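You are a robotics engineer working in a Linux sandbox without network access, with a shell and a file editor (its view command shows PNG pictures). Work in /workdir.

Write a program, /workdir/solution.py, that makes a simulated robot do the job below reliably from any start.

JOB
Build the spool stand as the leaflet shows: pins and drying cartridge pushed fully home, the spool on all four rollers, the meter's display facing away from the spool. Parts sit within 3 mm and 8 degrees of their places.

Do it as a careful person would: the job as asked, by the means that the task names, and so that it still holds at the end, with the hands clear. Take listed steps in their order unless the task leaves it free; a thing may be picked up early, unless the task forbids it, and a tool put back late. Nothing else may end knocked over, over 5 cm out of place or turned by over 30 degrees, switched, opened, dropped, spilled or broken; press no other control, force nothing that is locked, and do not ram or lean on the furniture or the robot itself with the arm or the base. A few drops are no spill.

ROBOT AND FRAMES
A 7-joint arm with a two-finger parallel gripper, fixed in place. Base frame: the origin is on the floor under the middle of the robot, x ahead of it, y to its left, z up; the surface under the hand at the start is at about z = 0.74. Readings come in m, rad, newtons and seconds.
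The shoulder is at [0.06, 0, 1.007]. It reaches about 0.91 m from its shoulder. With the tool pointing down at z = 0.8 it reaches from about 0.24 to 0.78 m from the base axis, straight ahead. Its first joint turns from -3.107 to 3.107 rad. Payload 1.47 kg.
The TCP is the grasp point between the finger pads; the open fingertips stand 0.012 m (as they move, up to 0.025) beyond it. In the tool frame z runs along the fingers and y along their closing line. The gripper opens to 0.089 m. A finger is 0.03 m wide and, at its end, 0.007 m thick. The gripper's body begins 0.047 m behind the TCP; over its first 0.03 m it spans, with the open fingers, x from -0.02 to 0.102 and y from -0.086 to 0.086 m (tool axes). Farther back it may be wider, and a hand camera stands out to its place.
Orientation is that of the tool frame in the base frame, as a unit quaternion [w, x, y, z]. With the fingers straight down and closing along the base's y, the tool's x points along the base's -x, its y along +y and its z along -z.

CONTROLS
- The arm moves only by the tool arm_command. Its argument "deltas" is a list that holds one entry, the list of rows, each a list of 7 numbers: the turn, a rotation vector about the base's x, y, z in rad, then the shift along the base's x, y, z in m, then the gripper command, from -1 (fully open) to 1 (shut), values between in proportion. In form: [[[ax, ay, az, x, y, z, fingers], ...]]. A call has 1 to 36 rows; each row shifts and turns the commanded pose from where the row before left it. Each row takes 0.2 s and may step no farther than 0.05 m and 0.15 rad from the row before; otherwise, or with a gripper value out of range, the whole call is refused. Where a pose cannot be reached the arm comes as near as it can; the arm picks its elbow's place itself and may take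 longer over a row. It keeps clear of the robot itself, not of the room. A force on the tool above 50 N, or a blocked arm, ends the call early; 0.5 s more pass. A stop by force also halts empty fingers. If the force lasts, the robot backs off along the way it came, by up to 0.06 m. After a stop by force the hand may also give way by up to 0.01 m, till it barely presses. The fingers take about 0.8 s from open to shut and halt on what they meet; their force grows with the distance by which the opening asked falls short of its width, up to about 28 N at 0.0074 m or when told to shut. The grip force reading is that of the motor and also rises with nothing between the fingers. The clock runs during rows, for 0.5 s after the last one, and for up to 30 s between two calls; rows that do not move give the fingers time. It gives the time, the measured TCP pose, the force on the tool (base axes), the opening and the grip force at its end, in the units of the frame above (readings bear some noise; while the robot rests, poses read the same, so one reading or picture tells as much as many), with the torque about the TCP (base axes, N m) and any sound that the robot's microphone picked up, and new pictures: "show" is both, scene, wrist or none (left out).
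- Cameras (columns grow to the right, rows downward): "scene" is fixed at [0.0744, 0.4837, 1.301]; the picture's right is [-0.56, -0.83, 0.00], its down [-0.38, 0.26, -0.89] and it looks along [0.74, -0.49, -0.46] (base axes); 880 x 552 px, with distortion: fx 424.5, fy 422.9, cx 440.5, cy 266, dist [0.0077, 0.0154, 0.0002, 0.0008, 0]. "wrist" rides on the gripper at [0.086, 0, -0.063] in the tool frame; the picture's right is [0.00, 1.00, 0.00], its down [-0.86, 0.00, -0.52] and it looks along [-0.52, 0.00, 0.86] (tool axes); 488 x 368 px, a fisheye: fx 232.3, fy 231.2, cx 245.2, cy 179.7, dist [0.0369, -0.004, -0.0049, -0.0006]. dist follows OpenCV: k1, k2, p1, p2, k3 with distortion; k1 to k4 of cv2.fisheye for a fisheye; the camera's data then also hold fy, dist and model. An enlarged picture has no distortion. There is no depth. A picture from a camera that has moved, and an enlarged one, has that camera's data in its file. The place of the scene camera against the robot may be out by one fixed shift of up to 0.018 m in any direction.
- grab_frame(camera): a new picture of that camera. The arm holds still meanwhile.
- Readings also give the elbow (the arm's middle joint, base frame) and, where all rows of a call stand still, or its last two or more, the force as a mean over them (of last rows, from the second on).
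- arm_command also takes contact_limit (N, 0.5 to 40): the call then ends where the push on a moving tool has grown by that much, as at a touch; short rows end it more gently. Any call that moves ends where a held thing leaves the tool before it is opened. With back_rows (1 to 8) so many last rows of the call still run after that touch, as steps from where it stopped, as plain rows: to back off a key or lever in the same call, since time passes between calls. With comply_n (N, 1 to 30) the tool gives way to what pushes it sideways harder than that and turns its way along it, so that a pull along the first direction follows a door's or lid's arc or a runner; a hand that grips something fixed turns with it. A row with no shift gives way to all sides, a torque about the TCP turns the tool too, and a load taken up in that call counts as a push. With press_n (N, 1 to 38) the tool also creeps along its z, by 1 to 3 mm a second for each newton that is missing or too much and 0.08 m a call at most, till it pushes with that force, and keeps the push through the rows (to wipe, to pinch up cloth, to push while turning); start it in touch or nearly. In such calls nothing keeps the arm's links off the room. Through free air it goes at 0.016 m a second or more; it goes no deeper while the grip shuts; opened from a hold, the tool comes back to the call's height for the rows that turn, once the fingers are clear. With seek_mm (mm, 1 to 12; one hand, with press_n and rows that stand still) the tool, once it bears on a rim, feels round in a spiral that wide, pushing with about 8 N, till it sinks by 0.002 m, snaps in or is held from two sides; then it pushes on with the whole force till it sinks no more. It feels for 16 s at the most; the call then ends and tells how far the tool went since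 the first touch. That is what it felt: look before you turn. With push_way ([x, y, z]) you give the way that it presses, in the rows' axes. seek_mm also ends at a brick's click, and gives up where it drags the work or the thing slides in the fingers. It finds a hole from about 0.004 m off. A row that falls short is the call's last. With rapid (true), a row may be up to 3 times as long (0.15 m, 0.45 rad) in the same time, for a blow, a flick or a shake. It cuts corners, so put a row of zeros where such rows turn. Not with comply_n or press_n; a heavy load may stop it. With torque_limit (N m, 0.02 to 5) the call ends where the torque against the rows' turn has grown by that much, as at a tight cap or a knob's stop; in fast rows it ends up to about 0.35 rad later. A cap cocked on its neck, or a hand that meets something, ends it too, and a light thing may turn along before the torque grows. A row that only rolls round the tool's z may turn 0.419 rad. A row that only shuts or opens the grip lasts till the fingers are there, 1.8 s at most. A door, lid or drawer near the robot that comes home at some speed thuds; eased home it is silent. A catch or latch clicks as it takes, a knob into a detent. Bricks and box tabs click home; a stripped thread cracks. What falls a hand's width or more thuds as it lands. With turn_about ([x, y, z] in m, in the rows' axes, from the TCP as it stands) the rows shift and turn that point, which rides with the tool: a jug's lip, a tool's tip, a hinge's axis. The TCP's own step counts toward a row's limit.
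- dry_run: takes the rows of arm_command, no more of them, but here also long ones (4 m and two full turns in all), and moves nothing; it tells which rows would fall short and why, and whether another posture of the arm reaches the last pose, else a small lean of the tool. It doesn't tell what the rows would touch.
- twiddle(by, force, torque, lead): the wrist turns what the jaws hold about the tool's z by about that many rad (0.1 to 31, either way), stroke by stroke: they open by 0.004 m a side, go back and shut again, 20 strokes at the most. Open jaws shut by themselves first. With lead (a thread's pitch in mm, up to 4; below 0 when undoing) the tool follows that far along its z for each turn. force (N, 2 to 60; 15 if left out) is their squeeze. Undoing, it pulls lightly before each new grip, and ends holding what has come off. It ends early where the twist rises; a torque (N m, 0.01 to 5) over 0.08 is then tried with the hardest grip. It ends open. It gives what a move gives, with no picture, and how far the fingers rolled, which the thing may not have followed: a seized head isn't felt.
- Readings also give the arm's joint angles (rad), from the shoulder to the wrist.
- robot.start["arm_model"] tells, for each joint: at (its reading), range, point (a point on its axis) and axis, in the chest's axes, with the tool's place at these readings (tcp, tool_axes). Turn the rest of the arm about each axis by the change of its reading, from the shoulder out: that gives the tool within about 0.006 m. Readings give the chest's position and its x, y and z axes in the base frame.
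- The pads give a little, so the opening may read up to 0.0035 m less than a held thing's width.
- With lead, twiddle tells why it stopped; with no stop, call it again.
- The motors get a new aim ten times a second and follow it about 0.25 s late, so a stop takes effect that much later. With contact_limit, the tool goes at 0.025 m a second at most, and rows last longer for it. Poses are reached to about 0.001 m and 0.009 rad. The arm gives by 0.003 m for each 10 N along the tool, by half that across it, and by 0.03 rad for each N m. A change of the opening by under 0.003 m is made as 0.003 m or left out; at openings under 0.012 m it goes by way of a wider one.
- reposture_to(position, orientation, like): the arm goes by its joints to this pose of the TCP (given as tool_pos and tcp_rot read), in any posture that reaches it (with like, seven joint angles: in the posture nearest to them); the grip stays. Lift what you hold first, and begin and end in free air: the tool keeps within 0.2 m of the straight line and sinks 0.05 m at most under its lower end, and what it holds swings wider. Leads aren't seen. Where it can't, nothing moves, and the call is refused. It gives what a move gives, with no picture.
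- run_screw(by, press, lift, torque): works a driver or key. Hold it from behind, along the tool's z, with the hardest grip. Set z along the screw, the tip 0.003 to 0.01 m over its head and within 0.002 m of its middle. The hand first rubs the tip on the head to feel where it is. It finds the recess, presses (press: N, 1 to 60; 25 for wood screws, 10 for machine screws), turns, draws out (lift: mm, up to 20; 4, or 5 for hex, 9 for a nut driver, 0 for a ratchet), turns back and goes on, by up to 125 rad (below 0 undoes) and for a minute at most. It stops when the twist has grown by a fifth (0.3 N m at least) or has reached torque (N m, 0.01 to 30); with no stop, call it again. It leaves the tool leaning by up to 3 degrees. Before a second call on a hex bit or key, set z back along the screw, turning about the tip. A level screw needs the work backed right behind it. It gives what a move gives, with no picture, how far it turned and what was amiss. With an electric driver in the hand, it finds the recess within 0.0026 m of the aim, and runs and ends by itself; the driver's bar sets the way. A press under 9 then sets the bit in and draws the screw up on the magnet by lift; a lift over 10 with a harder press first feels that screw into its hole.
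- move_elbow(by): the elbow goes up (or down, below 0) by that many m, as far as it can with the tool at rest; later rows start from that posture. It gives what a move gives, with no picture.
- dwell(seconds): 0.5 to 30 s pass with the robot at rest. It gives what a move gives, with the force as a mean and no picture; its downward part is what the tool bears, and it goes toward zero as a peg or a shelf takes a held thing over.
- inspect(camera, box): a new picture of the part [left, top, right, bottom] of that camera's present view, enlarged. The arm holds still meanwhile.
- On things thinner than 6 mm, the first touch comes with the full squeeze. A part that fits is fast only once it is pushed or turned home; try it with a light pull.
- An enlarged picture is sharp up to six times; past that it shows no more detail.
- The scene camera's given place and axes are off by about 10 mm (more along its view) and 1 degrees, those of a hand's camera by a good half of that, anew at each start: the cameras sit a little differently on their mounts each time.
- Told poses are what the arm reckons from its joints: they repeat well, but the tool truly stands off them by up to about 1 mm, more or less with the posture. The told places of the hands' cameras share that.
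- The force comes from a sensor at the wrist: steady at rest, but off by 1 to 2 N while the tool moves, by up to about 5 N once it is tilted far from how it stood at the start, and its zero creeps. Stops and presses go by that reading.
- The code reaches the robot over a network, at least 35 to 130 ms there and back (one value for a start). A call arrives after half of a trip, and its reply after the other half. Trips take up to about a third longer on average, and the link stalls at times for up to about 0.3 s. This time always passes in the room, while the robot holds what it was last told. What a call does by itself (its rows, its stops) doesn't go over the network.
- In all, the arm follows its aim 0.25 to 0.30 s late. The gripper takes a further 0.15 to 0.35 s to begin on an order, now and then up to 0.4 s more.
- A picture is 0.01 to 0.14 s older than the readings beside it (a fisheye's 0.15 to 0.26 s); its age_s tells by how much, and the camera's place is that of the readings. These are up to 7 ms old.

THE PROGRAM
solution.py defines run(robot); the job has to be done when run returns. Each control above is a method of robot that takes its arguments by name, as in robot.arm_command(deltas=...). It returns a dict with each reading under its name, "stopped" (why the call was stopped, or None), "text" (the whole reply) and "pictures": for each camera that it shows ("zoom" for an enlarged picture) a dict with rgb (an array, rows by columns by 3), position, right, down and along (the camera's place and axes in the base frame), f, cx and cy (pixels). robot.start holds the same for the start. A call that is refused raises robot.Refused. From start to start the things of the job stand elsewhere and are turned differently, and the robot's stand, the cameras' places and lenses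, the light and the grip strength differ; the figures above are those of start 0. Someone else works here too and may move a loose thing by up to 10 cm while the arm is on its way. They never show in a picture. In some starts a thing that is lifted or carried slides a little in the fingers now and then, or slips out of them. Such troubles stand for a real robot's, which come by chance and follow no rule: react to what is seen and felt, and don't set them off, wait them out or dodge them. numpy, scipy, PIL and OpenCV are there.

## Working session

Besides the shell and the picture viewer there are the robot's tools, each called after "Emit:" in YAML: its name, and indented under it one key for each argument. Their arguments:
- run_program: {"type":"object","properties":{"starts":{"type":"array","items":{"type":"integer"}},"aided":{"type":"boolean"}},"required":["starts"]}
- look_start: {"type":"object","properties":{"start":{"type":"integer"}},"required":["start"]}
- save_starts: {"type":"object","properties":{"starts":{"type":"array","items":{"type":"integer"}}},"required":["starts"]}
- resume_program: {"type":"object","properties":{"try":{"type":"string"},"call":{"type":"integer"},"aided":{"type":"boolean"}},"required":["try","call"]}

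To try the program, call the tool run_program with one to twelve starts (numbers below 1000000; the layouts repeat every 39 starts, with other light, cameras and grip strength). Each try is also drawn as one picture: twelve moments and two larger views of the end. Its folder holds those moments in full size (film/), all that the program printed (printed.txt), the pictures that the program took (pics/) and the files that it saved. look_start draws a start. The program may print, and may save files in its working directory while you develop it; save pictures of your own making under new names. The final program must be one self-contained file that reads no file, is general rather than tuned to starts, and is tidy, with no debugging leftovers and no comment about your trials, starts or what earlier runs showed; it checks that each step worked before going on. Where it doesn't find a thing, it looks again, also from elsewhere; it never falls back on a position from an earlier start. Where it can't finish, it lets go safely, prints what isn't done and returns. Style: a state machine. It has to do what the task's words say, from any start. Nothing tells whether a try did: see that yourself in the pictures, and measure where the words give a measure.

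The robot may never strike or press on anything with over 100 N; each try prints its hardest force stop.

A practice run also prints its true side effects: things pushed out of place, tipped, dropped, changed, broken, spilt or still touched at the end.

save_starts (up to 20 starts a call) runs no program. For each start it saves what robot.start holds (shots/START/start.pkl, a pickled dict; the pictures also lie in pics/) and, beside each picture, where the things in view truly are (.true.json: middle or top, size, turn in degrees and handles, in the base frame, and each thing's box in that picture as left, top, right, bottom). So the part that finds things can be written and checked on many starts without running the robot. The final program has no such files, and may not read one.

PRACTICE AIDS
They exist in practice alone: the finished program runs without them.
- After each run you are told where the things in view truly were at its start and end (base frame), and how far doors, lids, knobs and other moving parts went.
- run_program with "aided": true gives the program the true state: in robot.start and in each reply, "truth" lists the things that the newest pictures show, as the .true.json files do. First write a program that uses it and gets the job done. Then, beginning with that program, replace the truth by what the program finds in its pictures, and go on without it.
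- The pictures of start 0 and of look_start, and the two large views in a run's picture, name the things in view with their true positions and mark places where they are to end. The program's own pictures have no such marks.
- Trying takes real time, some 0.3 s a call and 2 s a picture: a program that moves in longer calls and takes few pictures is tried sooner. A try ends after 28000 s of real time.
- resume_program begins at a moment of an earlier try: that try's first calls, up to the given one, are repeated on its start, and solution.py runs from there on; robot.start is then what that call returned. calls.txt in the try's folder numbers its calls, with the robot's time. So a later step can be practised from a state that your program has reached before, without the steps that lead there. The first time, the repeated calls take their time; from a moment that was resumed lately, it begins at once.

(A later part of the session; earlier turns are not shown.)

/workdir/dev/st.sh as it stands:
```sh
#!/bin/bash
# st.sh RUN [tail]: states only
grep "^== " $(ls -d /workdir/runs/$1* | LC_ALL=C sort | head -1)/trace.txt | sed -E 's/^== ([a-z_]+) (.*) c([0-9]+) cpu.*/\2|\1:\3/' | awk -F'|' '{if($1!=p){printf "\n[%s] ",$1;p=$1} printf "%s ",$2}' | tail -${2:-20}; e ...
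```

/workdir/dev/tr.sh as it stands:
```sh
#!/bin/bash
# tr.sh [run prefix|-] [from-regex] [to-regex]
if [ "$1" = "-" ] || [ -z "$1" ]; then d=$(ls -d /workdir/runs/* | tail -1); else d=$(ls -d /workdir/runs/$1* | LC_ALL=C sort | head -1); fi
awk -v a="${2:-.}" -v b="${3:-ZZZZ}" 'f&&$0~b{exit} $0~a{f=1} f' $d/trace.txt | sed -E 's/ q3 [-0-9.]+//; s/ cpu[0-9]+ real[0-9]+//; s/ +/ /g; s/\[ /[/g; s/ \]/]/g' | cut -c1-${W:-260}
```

Emit:
run_program:
  starts: [140,141,142,143,144,146,147,148,151,152,155,123]

```text
start 140: the program ran to its end; ended at 696 s after 375 calls; force stops 0; side effects: none; picture: runs/036_start140/film.png
truly, at the start (base frame, m): roller stand base middle [0.404, 0.085, 0.766], turned 67.0 degrees; orange roller middle [0.36, 0.259, 0.764], turned -9.0 degrees; yellow axle pin middle [0.372, 0.327, 0.764], turned 81.0 degrees; orange roller middle [0.415, 0.25, 0.764], turned -9.0 degrees; yellow axle pin middle [0.427, 0.318, 0.764], turned 81.0 degrees; orange roller middle [0.343, -0.094, 0.764], turned 24.0 degrees; yellow axle pin middle [0.371, -0.157, 0.764], turned 114.0 degrees; orange roller middle [0.394, -0.072, 0.764], turned 24.0 degrees; yellow axle pin middle [0.422, -0.134, 0.764], turned 114.0 degrees; small red spool middle [0.592, 0.287, 0.828], turned -104.0 degrees; white drying cartridge middle [0.559, -0.133, 0.776], turned 107.0 degrees; green filament guide middle [0.619, -0.229, 0.782], turned -57.0 degrees; damp meter middle [0.401, -0.237, 0.756], turned 24.0 degrees; guide holder middle [0.594, -0.245, 0.746], turned -57.0 degrees; roller holder middle [0.385, -0.119, 0.751], turned -66.0 degrees; cartridge rest middle [0.558, -0.128, 0.748], turned -73.0 degrees
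truly, at the end (base frame, m): roller stand base middle [0.405, 0.08, 0.766], turned 66.0 degrees; orange roller middle [0.337, 0.088, 0.783], turned 156.0 degrees; yellow axle pin middle [0.356, 0.131, 0.784], turned 156.0 degrees; orange roller middle [0.427, 0.092, 0.783], turned -24.0 degrees; yellow axle pin middle [0.429, 0.099, 0.784], turned 156.0 degrees; orange roller middle [0.353, 0.125, 0.783], turned -24.0 degrees; yellow axle pin middle [0.334, 0.082, 0.784], turned 156.0 degrees; orange roller middle [0.41, 0.055, 0.783], turned -23.0 degrees; yellow axle pin middle [0.407, 0.049, 0.784], turned 156.0 degrees; small red spool middle [0.381, 0.089, 0.855], turned 151.0 degrees; white drying cartridge middle [0.386, 0.1, 0.853], turned 155.0 degrees; green filament guide middle [0.463, 0.021, 0.789], turned 66.0 degrees; damp meter middle [0.486, 0.074, 0.768], turned 66.0 degrees; roller holder middle [0.395, 0.294, 0.751], turned -100.0 degrees; spool chock middle [0.592, 0.287, 0.756], turned -102.0 degrees; roller holder middle [0.385, -0.12, 0.751], turned -66.0 degrees
base yaw 66
The spool stand is built.

start 141: the program ran to its end; ended at 747 s after 393 calls; force stops 0; side effects: none; picture: runs/036_start141/film.png
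truly, at the start (base frame, m): roller stand base middle [0.506, 0.124, 0.766], turned 49.0 degrees; orange roller middle [0.389, 0.289, 0.764], turned 8.0 degrees; yellow axle pin middle [0.38, 0.357, 0.764], turned 98.0 degrees; orange roller middle [0.445, 0.297, 0.764], turned 8.0 degrees; yellow axle pin middle [0.435, 0.365, 0.764], turned 98.0 degrees; orange roller middle [0.403, -0.063, 0.764], turned 10.0 degrees; yellow axle pin middle [0.415, -0.131, 0.764], turned 100.0 degrees; orange roller middle [0.458, -0.053, 0.764], turned 10.0 degrees; yellow axle pin middle [0.47, -0.121, 0.764], turned 100.0 degrees; small red spool middle [0.591, 0.312, 0.828], turned -87.0 degrees; white drying cartridge middle [0.591, -0.05, 0.776], turned 56.0 degrees; green filament guide middle [0.645, -0.222, 0.782], turned -96.0 degrees; damp meter middle [0.309, -0.087, 0.756], turned 23.0 degrees; roller holder middle [0.437, -0.097, 0.751], turned -80.0 degrees; cartridge rest middle [0.594, -0.046, 0.748], turned -124.0 degrees; guide holder middle [0.615, -0.218, 0.746], turned -96.0 degrees
truly, at the end (base frame, m): roller stand base middle [0.501, 0.123, 0.766], turned 53.0 degrees; orange roller middle [0.526, 0.13, 0.783], turned -38.0 degrees; yellow axle pin middle [0.433, 0.141, 0.784], turned 143.0 degrees; orange roller middle [0.462, 0.179, 0.783], turned 142.0 degrees; yellow axle pin middle [0.53, 0.136, 0.784], turned -37.0 degrees; orange roller middle [0.437, 0.146, 0.783], turned -37.0 degrees; yellow axle pin middle [0.466, 0.185, 0.784], turned 143.0 degrees; orange roller middle [0.501, 0.098, 0.783], turned -33.0 degrees; yellow axle pin middle [0.497, 0.093, 0.784], turned 142.0 degrees; small red spool middle [0.48, 0.137, 0.855], turned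 -39.0 degrees; white drying cartridge middle [0.487, 0.146, 0.853], turned -37.0 degrees; green filament guide middle [0.545, 0.053, 0.789], turned 53.0 degrees; damp meter middle [0.58, 0.099, 0.768], turned 52.0 degrees; cartridge rest middle [0.594, -0.046, 0.748], turned -124.0 degrees; roller holder middle [0.438, -0.097, 0.751], turned -79.0 degrees; spool chock middle [0.591, 0.312, 0.756], turned -85.0 degrees
base yaw 52
The spool stand is built.

start 142: the program ran to its end; ended at 813 s after 395 calls; force stops 0; side effects: none; picture: runs/036_start142/film.png
truly, at the start (base frame, m): roller stand base middle [0.357, 0.363, 0.766], turned 136.0 degrees; orange roller middle [0.229, 0.481, 0.764], turned 45.0 degrees; yellow axle pin middle [0.181, 0.53, 0.764], turned 135.0 degrees; orange roller middle [0.269, 0.52, 0.764], turned 45.0 degrees; yellow axle pin middle [0.221, 0.57, 0.764], turned 135.0 degrees; orange roller middle [0.519, 0.204, 0.764], turned 47.0 degrees; yellow axle pin middle [0.57, 0.157, 0.764], turned 137.0 degrees; orange roller middle [0.557, 0.245, 0.764], turned 47.0 degrees; yellow axle pin middle [0.608, 0.198, 0.764], turned 137.0 degrees; small red spool middle [0.355, 0.614, 0.828], turned -73.0 degrees; white drying cartridge middle [0.487, 0.314, 0.776], turned 172.0 degrees; green filament guide middle [0.754, 0.202, 0.782], turned -50.0 degrees; damp meter middle [0.425, 0.261, 0.756], turned -32.0 degrees; cartridge rest middle [0.483, 0.314, 0.748], turned -8.0 degrees; roller holder middle [0.567, 0.197, 0.751], turned -43.0 degrees
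truly, at the end (base frame, m): roller stand base middle [0.333, 0.379, 0.766], turned 138.0 degrees; orange roller middle [0.359, 0.377, 0.783], turned 49.0 degrees; yellow axle pin middle [0.363, 0.372, 0.784], turned 48.0 degrees; orange roller middle [0.275, 0.344, 0.783], turned 48.0 degrees; yellow axle pin middle [0.323, 0.409, 0.784], turned 48.0 degrees; orange roller middle [0.328, 0.404, 0.783], turned -132.0 degrees; yellow axle pin middle [0.31, 0.313, 0.784], turned -132.0 degrees; orange roller middle [0.305, 0.316, 0.783], turned -133.0 degrees; yellow axle pin middle [0.269, 0.349, 0.784], turned 48.0 degrees; small red spool middle [0.318, 0.359, 0.855], turned -133.0 degrees; white drying cartridge middle [0.31, 0.367, 0.855], turned 66.0 degrees; green filament guide middle [0.407, 0.416, 0.789], turned 139.0 degrees; damp meter middle [0.364, 0.456, 0.768], turned 138.0 degrees; roller holder middle [0.22, 0.529, 0.751], turned -45.0 degrees; spool chock middle [0.355, 0.614, 0.756], turned -70.0 degrees; cartridge rest middle [0.483, 0.314, 0.748], turned -8.0 degrees
base yaw 139
The spool stand is built.

start 143: the program ran to its end; ended at 719 s after 372 calls; force stops 0; side effects: none; picture: runs/036_start143/film.png
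truly, at the start (base frame, m): roller stand base middle [0.335, 0.334, 0.766], turned 105.0 degrees; orange roller middle [0.159, 0.401, 0.764], turned 43.0 degrees; yellow axle pin middle [0.112, 0.452, 0.764], turned 133.0 degrees; orange roller middle [0.2, 0.439, 0.764], turned 43.0 degrees; yellow axle pin middle [0.153, 0.49, 0.764], turned 133.0 degrees; orange roller middle [0.453, 0.2, 0.764], turned 48.0 degrees; yellow axle pin middle [0.504, 0.154, 0.764], turned 138.0 degrees; orange roller middle [0.49, 0.242, 0.764], turned 48.0 degrees; yellow axle pin middle [0.541, 0.196, 0.764], turned 138.0 degrees; small red spool middle [0.328, 0.553, 0.828], turned -47.0 degrees; white drying cartridge middle [0.578, 0.302, 0.776], turned 137.0 degrees; green filament guide middle [0.651, 0.134, 0.782], turned -9.0 degrees; damp meter middle [0.38, 0.114, 0.756], turned 53.0 degrees; roller holder middle [0.501, 0.195, 0.751], turned -42.0 degrees; guide holder middle [0.646, 0.105, 0.746], turned -9.0 degrees; cartridge rest middle [0.574, 0.305, 0.748], turned -43.0 degrees
truly, at the end (base frame, m): roller stand base middle [0.334, 0.334, 0.766], turned 106.0 degrees; orange roller middle [0.277, 0.297, 0.783], turned 124.0 degrees; yellow axle pin middle [0.279, 0.29, 0.784], turned -163.0 degrees; orange roller middle [0.344, 0.357, 0.783], turned 15.0 degrees; yellow axle pin middle [0.342, 0.364, 0.784], turned 16.0 degrees; orange roller middle [0.355, 0.318, 0.783], turned -165.0 degrees; yellow axle pin middle [0.357, 0.312, 0.784], turned -165.0 degrees; orange roller middle [0.266, 0.336, 0.783], turned -163.0 degrees; yellow axle pin middle [0.265, 0.342, 0.784], turned 16.0 degrees; small red spool middle [0.311, 0.327, 0.855], turned 18.0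 degrees; white drying cartridge middle [0.308, 0.338, 0.853], turned 17.0 degrees; green filament guide middle [0.417, 0.326, 0.789], turned 106.0 degrees; damp meter middle [0.401, 0.382, 0.768], turned 105.0 degrees; spool chock middle [0.328, 0.553, 0.756], turned -45.0 degrees; roller holder middle [0.152, 0.45, 0.751], turned -47.0 degrees; cartridge rest middle [0.574, 0.305, 0.748], turned -43.0 degrees
base yaw 106
The spool stand is built.

start 144: the program ran to its end; ended at 200 s after 101 calls; force stops 0; side effects: none; picture: runs/036_start144/film.png
truly, at the start (base frame, m): roller stand base middle [0.419, 0.467, 0.766], turned -107.0 degrees; orange roller middle [0.137, 0.519, 0.764], turned 16.0 degrees; yellow axle pin middle [0.118, 0.585, 0.764], turned 106.0 degrees; orange roller middle [0.191, 0.535, 0.764], turned 16.0 degrees; yellow axle pin middle [0.172, 0.601, 0.764], turned 106.0 degrees; orange roller middle [0.433, 0.233, 0.764], turned 49.0 degrees; yellow axle pin middle [0.485, 0.187, 0.764], turned 139.0 degrees; orange roller middle [0.47, 0.275, 0.764], turned 49.0 degrees; yellow axle pin middle [0.522, 0.229, 0.764], turned 139.0 degrees; small red spool middle [0.318, 0.643, 0.828], turned -51.0 degrees; white drying cartridge middle [0.613, 0.342, 0.776], turned 104.0 degrees; green filament guide middle [0.645, 0.179, 0.782], turned -57.0 degrees; damp meter middle [0.362, 0.313, 0.756], turned 41.0 degrees; roller holder middle [0.153, 0.565, 0.751], turned -74.0 degrees
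truly, at the end (base frame, m): roller stand base middle [0.419, 0.467, 0.766], turned -107.0 degrees; orange roller middle [0.137, 0.519, 0.764], turned 16.0 degrees; yellow axle pin middle [0.118, 0.585, 0.764], turned 106.0 degrees; orange roller middle [0.191, 0.535, 0.764], turned 16.0 degrees; yellow axle pin middle [0.172, 0.601, 0.764], turned 106.0 degrees; orange roller middle [0.433, 0.233, 0.764], turned 49.0 degrees; yellow axle pin middle [0.485, 0.187, 0.764], turned 139.0 degrees; orange roller middle [0.47, 0.275, 0.764], turned 49.0 degrees; yellow axle pin middle [0.522, 0.229, 0.764], turned 139.0 degrees; small red spool middle [0.318, 0.643, 0.828], turned -51.0 degrees; white drying cartridge middle [0.613, 0.342, 0.776], turned 104.0 degrees; green filament guide middle [0.645, 0.179, 0.782], turned -57.0 degrees; damp meter middle [0.362, 0.313, 0.756], turned 41.0 degrees; guide holder middle [0.62, 0.163, 0.746], turned -57.0 degrees; roller holder middle [0.482, 0.227, 0.751], turned -41.0 degrees
base yaw -107
Not done: roller 1, roller 2, roller 3, roller 4, pin 1, pin 2, pin 3, pin 4, guide, meter, spool, cartridge.

start 146: the program ran to its end; ended at 768 s after 416 calls; force stops 0; side effects: none; picture: runs/036_start146/film.png
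truly, at the start (base frame, m): roller stand base middle [0.235, 0.392, 0.766], turned -120.0 degrees; orange roller middle [0.091, 0.516, 0.764], turned 28.0 degrees; yellow axle pin middle [0.059, 0.577, 0.764], turned 118.0 degrees; orange roller middle [0.14, 0.542, 0.764], turned 28.0 degrees; yellow axle pin middle [0.108, 0.603, 0.764], turned 118.0 degrees; orange roller middle [0.357, 0.282, 0.764], turned 44.0 degrees; yellow axle pin middle [0.406, 0.233, 0.764], turned 135.0 degrees; orange roller middle [0.397, 0.322, 0.764], turned 44.0 degrees; yellow axle pin middle [0.446, 0.273, 0.764], turned 135.0 degrees; small red spool middle [0.298, 0.696, 0.828], turned -64.0 degrees; white drying cartridge middle [0.551, 0.36, 0.776], turned 126.0 degrees; green filament guide middle [0.554, 0.199, 0.782], turned -10.0 degrees; damp meter middle [0.411, 0.552, 0.756], turned 17.0 degrees; roller holder middle [0.405, 0.274, 0.751], turned -45.0 degrees; roller holder middle [0.097, 0.564, 0.751], turned -62.0 degrees
truly, at the end (base frame, m): roller stand base middle [0.233, 0.393, 0.766], turned -121.0 degrees; orange roller middle [0.21, 0.383, 0.783], turned 149.0 degrees; yellow axle pin middle [0.303, 0.382, 0.784], turned -31.0 degrees; orange roller middle [0.231, 0.418, 0.783], turned 149.0 degrees; yellow axle pin middle [0.234, 0.424, 0.784], turned -31.0 degrees; orange roller middle [0.3, 0.377, 0.783], turned 150.0 degrees; yellow axle pin middle [0.206, 0.377, 0.784], turned 149.0 degrees; orange roller middle [0.279, 0.342, 0.783], turned 148.0 degrees; yellow axle pin middle [0.275, 0.336, 0.784], turned 148.0 degrees; small red spool middle [0.255, 0.381, 0.855], turned -31.0 degrees; white drying cartridge middle [0.25, 0.371, 0.854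], turned -34.0 degrees; green filament guide middle [0.183, 0.458, 0.789], turned 59.0 degrees; damp meter middle [0.153, 0.408, 0.768], turned -121.0 degrees; roller holder middle [0.097, 0.564, 0.751], turned -62.0 degrees; roller holder middle [0.405, 0.273, 0.751], turned -46.0 degrees
base yaw -121
The spool stand is built.

start 147: the program ran to its end; ended at 766 s after 412 calls; force stops 0; side effects: none; picture: runs/036_start147/film.png
truly, at the start (base frame, m): roller stand base middle [0.325, 0.384, 0.766], turned -147.0 degrees; orange roller middle [0.177, 0.476, 0.764], turned 35.0 degrees; yellow axle pin middle [0.138, 0.533, 0.764], turned 124.0 degrees; orange roller middle [0.223, 0.508, 0.764], turned 35.0 degrees; yellow axle pin middle [0.184, 0.565, 0.764], turned 124.0 degrees; orange roller middle [0.468, 0.26, 0.764], turned 52.0 degrees; yellow axle pin middle [0.523, 0.218, 0.764], turned 142.0 degrees; orange roller middle [0.503, 0.304, 0.764], turned 52.0 degrees; yellow axle pin middle [0.557, 0.262, 0.764], turned 142.0 degrees; small red spool middle [0.312, 0.659, 0.828], turned -49.0 degrees; white drying cartridge middle [0.582, 0.435, 0.776], turned 136.0 degrees; green filament guide middle [0.647, 0.2, 0.782], turned -45.0 degrees; damp meter middle [0.644, 0.33, 0.756], turned 9.0 degrees; roller holder middle [0.178, 0.525, 0.751], turned -56.0 degrees; spool chock middle [0.312, 0.659, 0.756], turned -46.0 degrees; roller holder middle [0.517, 0.258, 0.751], turned -38.0 degrees
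truly, at the end (base frame, m): roller stand base middle [0.327, 0.381, 0.766], turned -147.0 degrees; orange roller middle [0.302, 0.382, 0.783], turned -56.0 degrees; yellow axle pin middle [0.296, 0.378, 0.784], turned 123.0 degrees; orange roller middle [0.335, 0.405, 0.783], turned -56.0 degrees; yellow axle pin middle [0.341, 0.408, 0.784], turned 124.0 degrees; orange roller middle [0.38, 0.337, 0.783], turned -88.0 degrees; yellow axle pin middle [0.386, 0.341, 0.784], turned -57.0 degrees; orange roller middle [0.346, 0.315, 0.783], turned -53.0 degrees; yellow axle pin middle [0.34, 0.312, 0.784], turned 123.0 degrees; small red spool middle [0.341, 0.36, 0.855], turned -57.0 degrees; white drying cartridge middle [0.332, 0.354, 0.856], turned -116.0 degrees; green filament guide middle [0.31, 0.462, 0.789], turned 33.0 degrees; damp meter middle [0.261, 0.43, 0.768], turned -147.0 degrees; roller holder middle [0.178, 0.525, 0.751], turned -56.0 degrees; roller holder middle [0.517, 0.258, 0.751], turned -38.0 degrees; spool chock middle [0.312, 0.659, 0.756], turned -46.0 degrees
base yaw -147
The spool stand is built.

start 148: the program ran to its end; ended at 726 s after 373 calls; force stops 0; side effects: none; picture: runs/036_start148/film.png
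truly, at the start (base frame, m): roller stand base middle [0.436, -0.04, 0.766], turned -36.0 degrees; orange roller middle [0.368, 0.161, 0.764], turned 25.0 degrees; yellow axle pin middle [0.339, 0.224, 0.764], turned 115.0 degrees; orange roller middle [0.419, 0.185, 0.764], turned 25.0 degrees; yellow axle pin middle [0.39, 0.247, 0.764], turned 115.0 degrees; orange roller middle [0.353, -0.244, 0.764], turned 3.0 degrees; yellow axle pin middle [0.357, -0.312, 0.764], turned 93.0 degrees; orange roller middle [0.409, -0.24, 0.764], turned 3.0 degrees; yellow axle pin middle [0.413, -0.309, 0.764], turned 93.0 degrees; small red spool middle [0.565, 0.197, 0.828], turned -84.0 degrees; white drying cartridge middle [0.592, -0.285, 0.776], turned 55.0 degrees; green filament guide middle [0.529, -0.44, 0.782], turned -73.0 degrees; damp meter middle [0.526, -0.319, 0.756], turned 95.0 degrees; roller holder middle [0.383, -0.282, 0.751], turned -87.0 degrees; guide holder middle [0.5, -0.449, 0.746], turned -73.0 degrees
truly, at the end (base frame, m): roller stand base middle [0.434, -0.037, 0.766], turned -37.0 degrees; orange roller middle [0.457, 0.027, 0.783], turned -127.0 degrees; yellow axle pin middle [0.403, -0.033, 0.784], turned -127.0 degrees; orange roller middle [0.489, 0.003, 0.783], turned 53.0 degrees; yellow axle pin middle [0.451, 0.031, 0.784], turned 53.0 degrees; orange roller middle [0.441, -0.062, 0.783], turned -127.0 degrees; orange roller middle [0.408, -0.037, 0.783], turned 53.0 degrees; yellow axle pin middle [0.447, -0.066, 0.784], turned -127.0 degrees; small red spool middle [0.448, -0.017, 0.855], turned 65.0 degrees; white drying cartridge middle [0.458, -0.024, 0.853], turned 60.0 degrees; green filament guide middle [0.364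, -0.081, 0.789], turned -37.0 degrees; damp meter middle [0.41, -0.116, 0.768], turned -37.0 degrees; roller holder middle [0.384, -0.282, 0.751], turned -87.0 degrees; roller holder middle [0.377, 0.209, 0.751], turned -65.0 degrees; cartridge rest middle [0.595, -0.281, 0.748], turned -125.0 degrees
base yaw -37
The spool stand is built.

start 151: the program ran to its end; ended at 679 s after 375 calls; force stops 0; side effects: none; picture: runs/036_start151/film.png
truly, at the start (base frame, m): roller stand base middle [0.317, 0.333, 0.766], turned 116.0 degrees; orange roller middle [0.141, 0.418, 0.764], turned 66.0 degrees; yellow axle pin middle [0.078, 0.446, 0.764], turned 156.0 degrees; orange roller middle [0.164, 0.469, 0.764], turned 66.0 degrees; yellow axle pin middle [0.101, 0.497, 0.764], turned 156.0 degrees; orange roller middle [0.442, 0.167, 0.764], turned 73.0 degrees; yellow axle pin middle [0.508, 0.147, 0.764], turned 163.0 degrees; orange roller middle [0.459, 0.221, 0.764], turned 73.0 degrees; yellow axle pin middle [0.525, 0.201, 0.764], turned 163.0 degrees; small red spool middle [0.29, 0.57, 0.828], turned -29.0 degrees; white drying cartridge middle [0.556, 0.427, 0.776], turned 124.0 degrees; green filament guide middle [0.571, 0.05, 0.782], turned -50.0 degrees; damp meter middle [0.566, 0.299, 0.756], turned 20.0 degrees; guide holder middle [0.548, 0.03, 0.746], turned -50.0 degrees; roller holder middle [0.489, 0.182, 0.751], turned -17.0 degrees
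truly, at the end (base frame, m): roller stand base middle [0.317, 0.333, 0.766], turned 116.0 degrees; orange roller middle [0.322, 0.358, 0.783], turned 25.0 degrees; orange roller middle [0.25, 0.323, 0.783], turned -155.0 degrees; yellow axle pin middle [0.319, 0.364, 0.784], turned -154.0 degrees; yellow axle pin middle [0.247, 0.329, 0.784], turned 25.0 degrees; small red spool middle [0.296, 0.321, 0.855], turned -85.0 degrees; white drying cartridge middle [0.291, 0.331, 0.853], turned -148.0 degrees; green filament guide middle [0.4, 0.34, 0.789], turned 116.0 degrees; damp meter middle [0.375, 0.392, 0.768], turned 116.0 degrees; spool chock middle [0.29, 0.57, 0.756], turned -27.0 degrees; roller holder middle [0.116, 0.46, 0.751], turned -24.0 degrees; cartridge rest middle [0.554, 0.43, 0.748], turned -57.0 degrees; roller holder middle [0.489, 0.182, 0.751], turned -17.0 degrees; leaflet middle [0.618, 0.649, 0.873], turned -49.0 degrees
base yaw 115
The spool stand is built.

start 152: the program ran to its end; ended at 748 s after 391 calls; force stops 0; side effects: none; picture: runs/036_start152/film.png
truly, at the start (base frame, m): roller stand base middle [0.405, -0.065, 0.766], turned -21.0 degrees; orange roller middle [0.526, 0.177, 0.764], turned 28.0 degrees; yellow axle pin middle [0.494, 0.238, 0.764], turned 118.0 degrees; orange roller middle [0.576, 0.203, 0.764], turned 28.0 degrees; yellow axle pin middle [0.544, 0.264, 0.764], turned 118.0 degrees; orange roller middle [0.401, -0.234, 0.764], turned 2.0 degrees; yellow axle pin middle [0.404, -0.303, 0.764], turned 92.0 degrees; orange roller middle [0.457, -0.232, 0.764], turned 2.0 degrees; yellow axle pin middle [0.46, -0.301, 0.764], turned 92.0 degrees; small red spool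 middle [0.588, 0.065, 0.828], turned -96.0 degrees; white drying cartridge middle [0.643, -0.231, 0.776], turned 129.0 degrees; green filament guide middle [0.492, -0.399, 0.782], turned -88.0 degrees; damp meter middle [0.638, -0.37, 0.756], turned -67.0 degrees; roller holder middle [0.532, 0.225, 0.751], turned -62.0 degrees; spool chock middle [0.588, 0.065, 0.756], turned -94.0 degrees
truly, at the end (base frame, m): roller stand base middle [0.402, -0.064, 0.766], turned -21.0 degrees; orange roller middle [0.405, 0.004, 0.783], turned 66.0 degrees; yellow axle pin middle [0.399, 0.006, 0.784], turned -111.0 degrees; orange roller middle [0.377, -0.071, 0.783], turned -109.0 degrees; yellow axle pin middle [0.422, -0.088, 0.784], turned 70.0 degrees; orange roller middle [0.415, -0.086, 0.783], turned -109.0 degrees; yellow axle pin middle [0.371, -0.069, 0.784], turned -110.0 degrees; small red spool middle [0.408, -0.04, 0.855], turned -108.0 degrees; white drying cartridge middle [0.419, -0.044, 0.855], turned -111.0 degrees; green filament guide middle [0.346, -0.126, 0.789], turned -21.0 degrees; damp meter middle [0.401, -0.146, 0.768], turned -21.0 degrees; spool chock middle [0.588, 0.065, 0.756], turned -94.0 degrees; roller holder middle [0.532, 0.225, 0.751], turned -62.0 degrees; roller holder middle [0.431, -0.273, 0.751], turned -88.0 degrees
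base yaw -21
The spool stand is built.

start 155: the program ran to its end; ended at 714 s after 378 calls; force stops 0; side effects: none; picture: runs/036_start155/film.png
truly, at the start (base frame, m): roller stand base middle [0.308, 0.39, 0.766], turned 161.0 degrees; orange roller middle [0.136, 0.442, 0.764], turned 55.0 degrees; yellow axle pin middle [0.08, 0.481, 0.764], turned 145.0 degrees; orange roller middle [0.169, 0.488, 0.764], turned 55.0 degrees; yellow axle pin middle [0.112, 0.527, 0.764], turned 145.0 degrees; orange roller middle [0.382, 0.193, 0.764], turned 67.0 degrees; yellow axle pin middle [0.446, 0.167, 0.764], turned 158.0 degrees; orange roller middle [0.404, 0.245, 0.764], turned 67.0 degrees; yellow axle pin middle [0.467, 0.219, 0.764], turned 158.0 degrees; small red spool middle [0.251, 0.601, 0.828], turned -47.0 degrees; white drying cartridge middle [0.482, 0.346, 0.776], turned 100.0 degrees; green filament guide middle [0.594, 0.162, 0.782], turned -34.0 degrees; damp meter middle [0.591, 0.419, 0.756], turned 69.0 degrees; roller holder middle [0.43, 0.204, 0.751], turned -22.0 degrees; guide holder middle [0.577, 0.137, 0.746], turned -34.0 degrees; cartridge rest middle [0.481, 0.35, 0.748], turned -80.0 degrees
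truly, at the end (base frame, m): roller stand base middle [0.317, 0.389, 0.766], turned 165.0 degrees; orange roller middle [0.302, 0.409, 0.783], turned -105.0 degrees; yellow axle pin middle [0.327, 0.32, 0.784], turned -105.0 degrees; orange roller middle [0.281, 0.332, 0.783], turned -104.0 degrees; yellow axle pin middle [0.295, 0.411, 0.784], turned 75.0 degrees; orange roller middle [0.321, 0.321, 0.783], turned -105.0 degrees; yellow axle pin middle [0.347, 0.397, 0.784], turned -105.0 degrees; orange roller middle [0.341, 0.399, 0.783], turned -105.0 degrees; yellow axle pin middle [0.274, 0.334, 0.784], turned 75.0 degrees; small red spool middle [0.464, 0.434, 0.81], turned -135.0 degrees; white drying cartridge middle [0.482, 0.346, 0.776], turned 100.0 degrees; green filament guide middle [0.366, 0.456, 0.789], turned -15.0 degrees; damp meter middle [0.31, 0.471, 0.768], turned 165.0 degrees; cartridge rest middle [0.481, 0.35, 0.748], turned -80.0 degrees; leaflet middle [0.573, 0.684, 0.873], turned -48.0 degrees; roller holder middle [0.43, 0.204, 0.751], turned -22.0 degrees
base yaw 165
Not done: spool, cartridge.

start 123: the program ran to its end; ended at 696 s after 373 calls; force stops 0; side effects: none; picture: runs/036_start123/film.png
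truly, at the start (base frame, m): roller stand base middle [0.392, 0.346, 0.766], turned 98.0 degrees; orange roller middle [0.207, 0.416, 0.764], turned 74.0 degrees; yellow axle pin middle [0.14, 0.435, 0.764], turned 164.0 degrees; orange roller middle [0.222, 0.47, 0.764], turned 74.0 degrees; yellow axle pin middle [0.156, 0.489, 0.764], turned 164.0 degrees; orange roller middle [0.417, 0.126, 0.764], turned 43.0 degrees; yellow axle pin middle [0.464, 0.076, 0.764], turned 133.0 degrees; orange roller middle [0.458, 0.165, 0.764], turned 43.0 degrees; yellow axle pin middle [0.505, 0.115, 0.764], turned 133.0 degrees; small red spool middle [0.307, 0.59, 0.828], turned -24.0 degrees; white drying cartridge middle [0.597, 0.288, 0.776], turned 117.0 degrees; green filament guide middle [0.697, 0.067, 0.782], turned -32.0 degrees; damp meter middle [0.627, 0.158, 0.756], turned 21.0 degrees; roller holder middle [0.176, 0.454, 0.751], turned -16.0 degrees; spool chock middle [0.307, 0.59, 0.756], turned -21.0 degrees
truly, at the end (base frame, m): roller stand base middle [0.391, 0.346, 0.766], turned 99.0 degrees; orange roller middle [0.403, 0.368, 0.783], turned 9.0 degrees; yellow axle pin middle [0.402, 0.375, 0.784], turned 9.0 degrees; orange roller middle [0.324, 0.356, 0.783], turned -173.0 degrees; yellow axle pin middle [0.323, 0.363, 0.784], turned -171.0 degrees; small red spool middle [0.367, 0.34, 0.855], turned -6.0 degrees; white drying cartridge middle [0.365, 0.352, 0.853], turned -164.0 degrees; green filament guide middle [0.472, 0.327, 0.789], turned 99.0 degrees; damp meter middle [0.463, 0.385, 0.768], turned 99.0 degrees; spool chock middle [0.307, 0.59, 0.756], turned -21.0 degrees; roller holder middle [0.176, 0.454, 0.751], turned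 -16.0 degrees; cartridge rest middle [0.595, 0.292, 0.748], turned -63.0 degrees; leaflet middle [0.714, 0.479, 0.873], turned -61.0 degrees; roller holder middle [0.465, 0.116, 0.751], turned -47.0 degrees
base yaw 98
The spool stand is built.
```

```bash
cd /workdir; dev/st.sh 036_start144; echo; dev/st.sh 036_start155 30
```

```text
[None] locate:0 calibrate:5 survey:20 survey:28 survey:36 survey:48 survey:56 survey:64 survey:76 survey:82 survey:90 survey:100 give_up:100 park:100 report:101 


[None] locate:0 calibrate:5 survey:14 choose:53 
[roller 1] draw_base:53 choose:53 reach:53 grasp:57 lift:59 carry:61 align:62 lower_in:66 carry:74 align:75 lower_in:79 release:82 check:84 choose:85 
[roller 2] reach:85 grasp:89 lift:91 carry:93 align:94 lower_in:98 release:103 check:105 choose:106 
[roller 3] reach:106 grasp:110 lift:112 carry:114 align:115 lower_in:119 release:122 check:124 choose:125 
[roller 4] reach:125 grasp:129 lift:131 carry:133 align:134 lower_in:138 release:141 check:143 choose:144 
[pin 1] reach:144 grasp:148 lift:150 carry:152 align:153 slide_in:157 release:166 check:168 press_home:169 check:176 choose:177 
[pin 2] reach:177 grasp:181 lift:183 carry:185 align:186 slide_in:190 release:199 check:201 press_home:202 check:209 choose:210 
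[pin 3] reach:210 grasp:214 lift:216 carry:218 align:220 slide_in:224 release:233 check:235 press_home:236 check:243 choose:244 
[pin 4] reach:244 grasp:248 lift:250 carry:252 align:254 slide_in:258 carry:262 align:263 slide_in:267 carry:271 align:272 slide_in:276 release:285 check:287 press_home:288 check:297 choose:298 
[guide] reach:298 grasp:303 lift:305 carry:307 align:309 lower_in:313 release:318 check:320 choose:321 
[meter] reach:321 grasp:325 lift:327 carry:329 align:330 lower_in:334 release:339 check:341 choose:344 
[spool] reach:344 grasp:348 lift:350 carry:352 align:354 carry:355 align:357 carry:358 align:360 carry:361 align:363 carry:364 set_down:364 give_up:366 park:377 report:378 
```

```bash
cd /workdir; W=170 dev/tr.sh 036_start144 0 50 | head -120
```

```text
== locate None c0
 c1 t1 2 [-2.5 370.4 1077.] e [0. 0. 0.] 0 F [0.0, 0.0, 0.1] w88.7/0 q7 -1.4 
 c3 t5 5 [328.4 368.8 1101.1] e [0. -0.2 -0.1] 8 F [-0.3, 1.7, 0.3] w88.7/0 q7 0.2 
 c4 t6 2 [328.2 368.6 1093.4] e [-0.2 -0.4 -0.4] 7 F [-0.1, 1.8, 0.4] w88.7/0 q7 0.3 
 #0 find_base base [418.8 470.3 739.5] [-0. -0. -107.] d [2.4 5. -0.5 -0. 0.1 17.8] m0.69 s0.77 c0.36 seen1.00 = 0.95
== calibrate None c5
 c6 t16 24 [446.3 407.2 1093.4] e [-0.3 0. -0.4] 7 F [-0.3, 0.0, -0.1] w88.7/0 q7 2.1 
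 c7 t22 5 [446.8 406.9 952.7] e [0.2 -0.3 -0.4] 5 F [-0.4, 0.2, 0.0] w88.7/0 q7 2.1 
 c9 t25 12 [487.6 480.1 952.7] e [0.5 0. -0.4] 8 F [-0.1, 0.0, -0.2] w88.7/0 q7 0.9 
 c11 t27 2 [487.2 480. 952.8] e [0.1 -0.1 -0.3] 7 F [-0.3, 0.0, 0.0] w88.7/0 q7 0.8 
 c13 t30 13 [420.6 539.9 952.8] e [-0.1 0.7 -0.3] 4 F [0.0, 0.1, -0.3] w88.7/0 q7 -0.4 
 c15 t33 2 [419.9 538.9 953.1] e [-0.8 -0.3 0.] 5 F [0.2, 0.2, -0.1] w88.7/0 q7 -0.4 
 c17 t36 12 [352.3 490.2 953.3] e [-0.6 -0.4 0.2] 7 F [-0.3, 0.2, 0.0] w88.7/0 q7 -1.6 
 c19 t38 2 [352.8 490.7 953.] e [-0.1 0.1 -0.1] 5 F [0.0, 0.2, 0.0] w88.7/0 q7 -1.7 
 #1 calibrate base [418.9 468.6 735.7] [0. 0.2 -106.9] d [0.9 -3.6 -0.9 3.6 -1.4 0.7] m1.08 s0.79 c0.64 seen1.00 = 1.11
 #2 calibrate base [417. 467.6 734.9] [-0.4 -0.3 -107.1] d [4.2 -1.8 5.2 -3.4 7.6 -1.9] m0.89 s0.75 c0.58 seen1.00 = 1.05
 #3 calibrate base [418. 466.5 736.2] [0.1 -0.1 -107.] d [-0.7 0.4 3.1 -2. -0.4 26.3] m0.45 s0.81 c0.10 seen1.00 = 0.86
 #4 calibrate base [419.5 466.3 736.] [0.1 -0.1 -107.] d [-3.3 -2.8 2.8 -2.2 -1.4 -0.3] m1.15 s0.79 c0.52 seen1.00 = 1.05
 #5 calibrate base [418.8 467.3 739.9] [0.1 0.1 -107.] d [0.2 -0. -0.1 0.3 -2.3 27.] m0.72 s0.79 c0.64 seen1.00 = 1.11
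 #6 calibrate base [419. 467.5 740.4] [0.1 0. -107.] d [0.4 0.2 0.4 -0.5 -2.3 26.9] m0.73 s0.81 c0.42 seen1.00 = 1.02
 #7 calibrate base [418.7 467.7 740.4] [0. 0.1 -107.] d [0.1 0.3 0.4 1.1 -1.1 26.5] m0.43 s0.81 c0.10 seen1.00 = 0.86
 #8 calibrate base [418.6 467.3 740.2] [-0.1 -0.1 -107.] d [0. -0.1 0.2 -0.7 1.6 -0.1] m0.91 s0.79 c0.52 seen1.00 = 1.05
== survey None c20
 c21 t56 23 [109.7 466. 1093.4] e [0.4 0.1 -0.4] 7 F [-0.3, 2.0, 0.3] w88.7/0 q7 -0.5 
 c23 t59 2 [108.9 466.7 1093.8] e [-0.4 0.8 0.] 6 F [-0.2, 2.0, 0.4] w88.7/0 q7 0.2 
 c25 t61 9 [319.4 356.1 1094.1] e [0.1 -0.3 0.3] 9 F [-0.3, 1.7, 0.2] w88.7/0 q7 0.3 
 c27 t64 9 [451. 159.9 1093.8] e [-0.1 0.2 0.] 4 F [0.1, 1.3, 0.0] w88.7/0 q7 0.3 
 #9 find_base base [422.9 469.8 739.9] [-0. 0. -106.9] d [-1.9 14. -0.1 0.2 0.5 -86.1] m0.67 s0.80 c0.53 seen1.00 = 1.07
 leaflet None
== survey None c28
 c29 t72 17 [33. 477.6 1094.1] e [-0.8 0.3 0.3] 10 F [-0.5, 2.0, 0.5] w88.7/0 q7 0.2 
 c31 t74 8 [228.4 420.8 1094.4] e [0.2 0.2 0.6] 5 F [-0.6, 2.0, 0.1] w88.7/0 q7 0.3 
 c33 t77 9 [393.4 273.4 1093.8] e [0.3 0.5 0.] 6 F [-0.2, 1.3, 0.2] w88.7/0 q7 0.3 
 c35 t79 9 [473.4 67. 1093.8] e [-0.4 0.1 0.] 6 F [0.2, 0.7, 0.1] w88.7/0 q7 0.3 
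 #13 find_base base [420.5 469.1 740.] [0. -0. -107.] d [-2.3 8.4 0. -0.1 -0. 17.3] m1.04 s0.75 c0.68 seen0.97 = 1.09
 leaflet None
== survey None c36
 c37 t88 20 [33.6 477.6 1093.8] e [-0.2 0.3 0.] 3 F [-0.2, 2.1, 0.5] w88.7/0 q7 0.2 
 c39 t89 5 [132.7 459.8 1094.6] e [0.2 0. 0.8] 11 F [-0.5, 2.2, 0.2] w88.7/0 q7 0.2 
 c41 t92 9 [319.8 356.1 1094.] e [0.5 -0.3 0.2] 6 F [-0.3, 2.0, 0.1] w88.7/0 q7 0.3 
 c43 t94 9 [442.2 181.9 1094.] e [-0.3 -0.1 0.2] 12 F [-0.1, 1.5, 0.0] w88.7/0 q7 0.3 
 c45 t97 9 [477.5 -28.8 1093.9] e [-0.2 -0.2 0.1] 10 F [0.4, 0.4, -0.3] w88.7/0 q7 0.3 
 c47 t99 2 [477.7 -28.3 1093.3] e [0. 0.3 -0.5] 5 F [0.1, 0.1, -0.3] w88.7/0 q7 -0.0 
 #18 find_base base [418.3 468.8 740.3] [-0. 0. -106.4] d [5.5 4.1 0.3 0.1 0.1 -76.1] m0.65 s0.78 c0.60 seen1.00 = 1.08
 leaflet None
== survey None c48
 c49 t108 20 [108.7 466.2 1093.7] e [-0.6 0.3 -0.1] 6 F [-0.5, 2.4, 0.1] w88.7/0 q7 -0.2 
 c51 t110 2 [109.1 465.8 1094.3] e [-0.2 -0.1 0.5] 4 F [-0.5, 2.1, 0.0] w88.7/0 q7 -0.0 
 c53 t113 9 [319.2 356.4 1094.] e [-0.1 0. 0.2] 9 F [-0.3, 1.9, 0.3] w88.7/0 q7 0.0 
```

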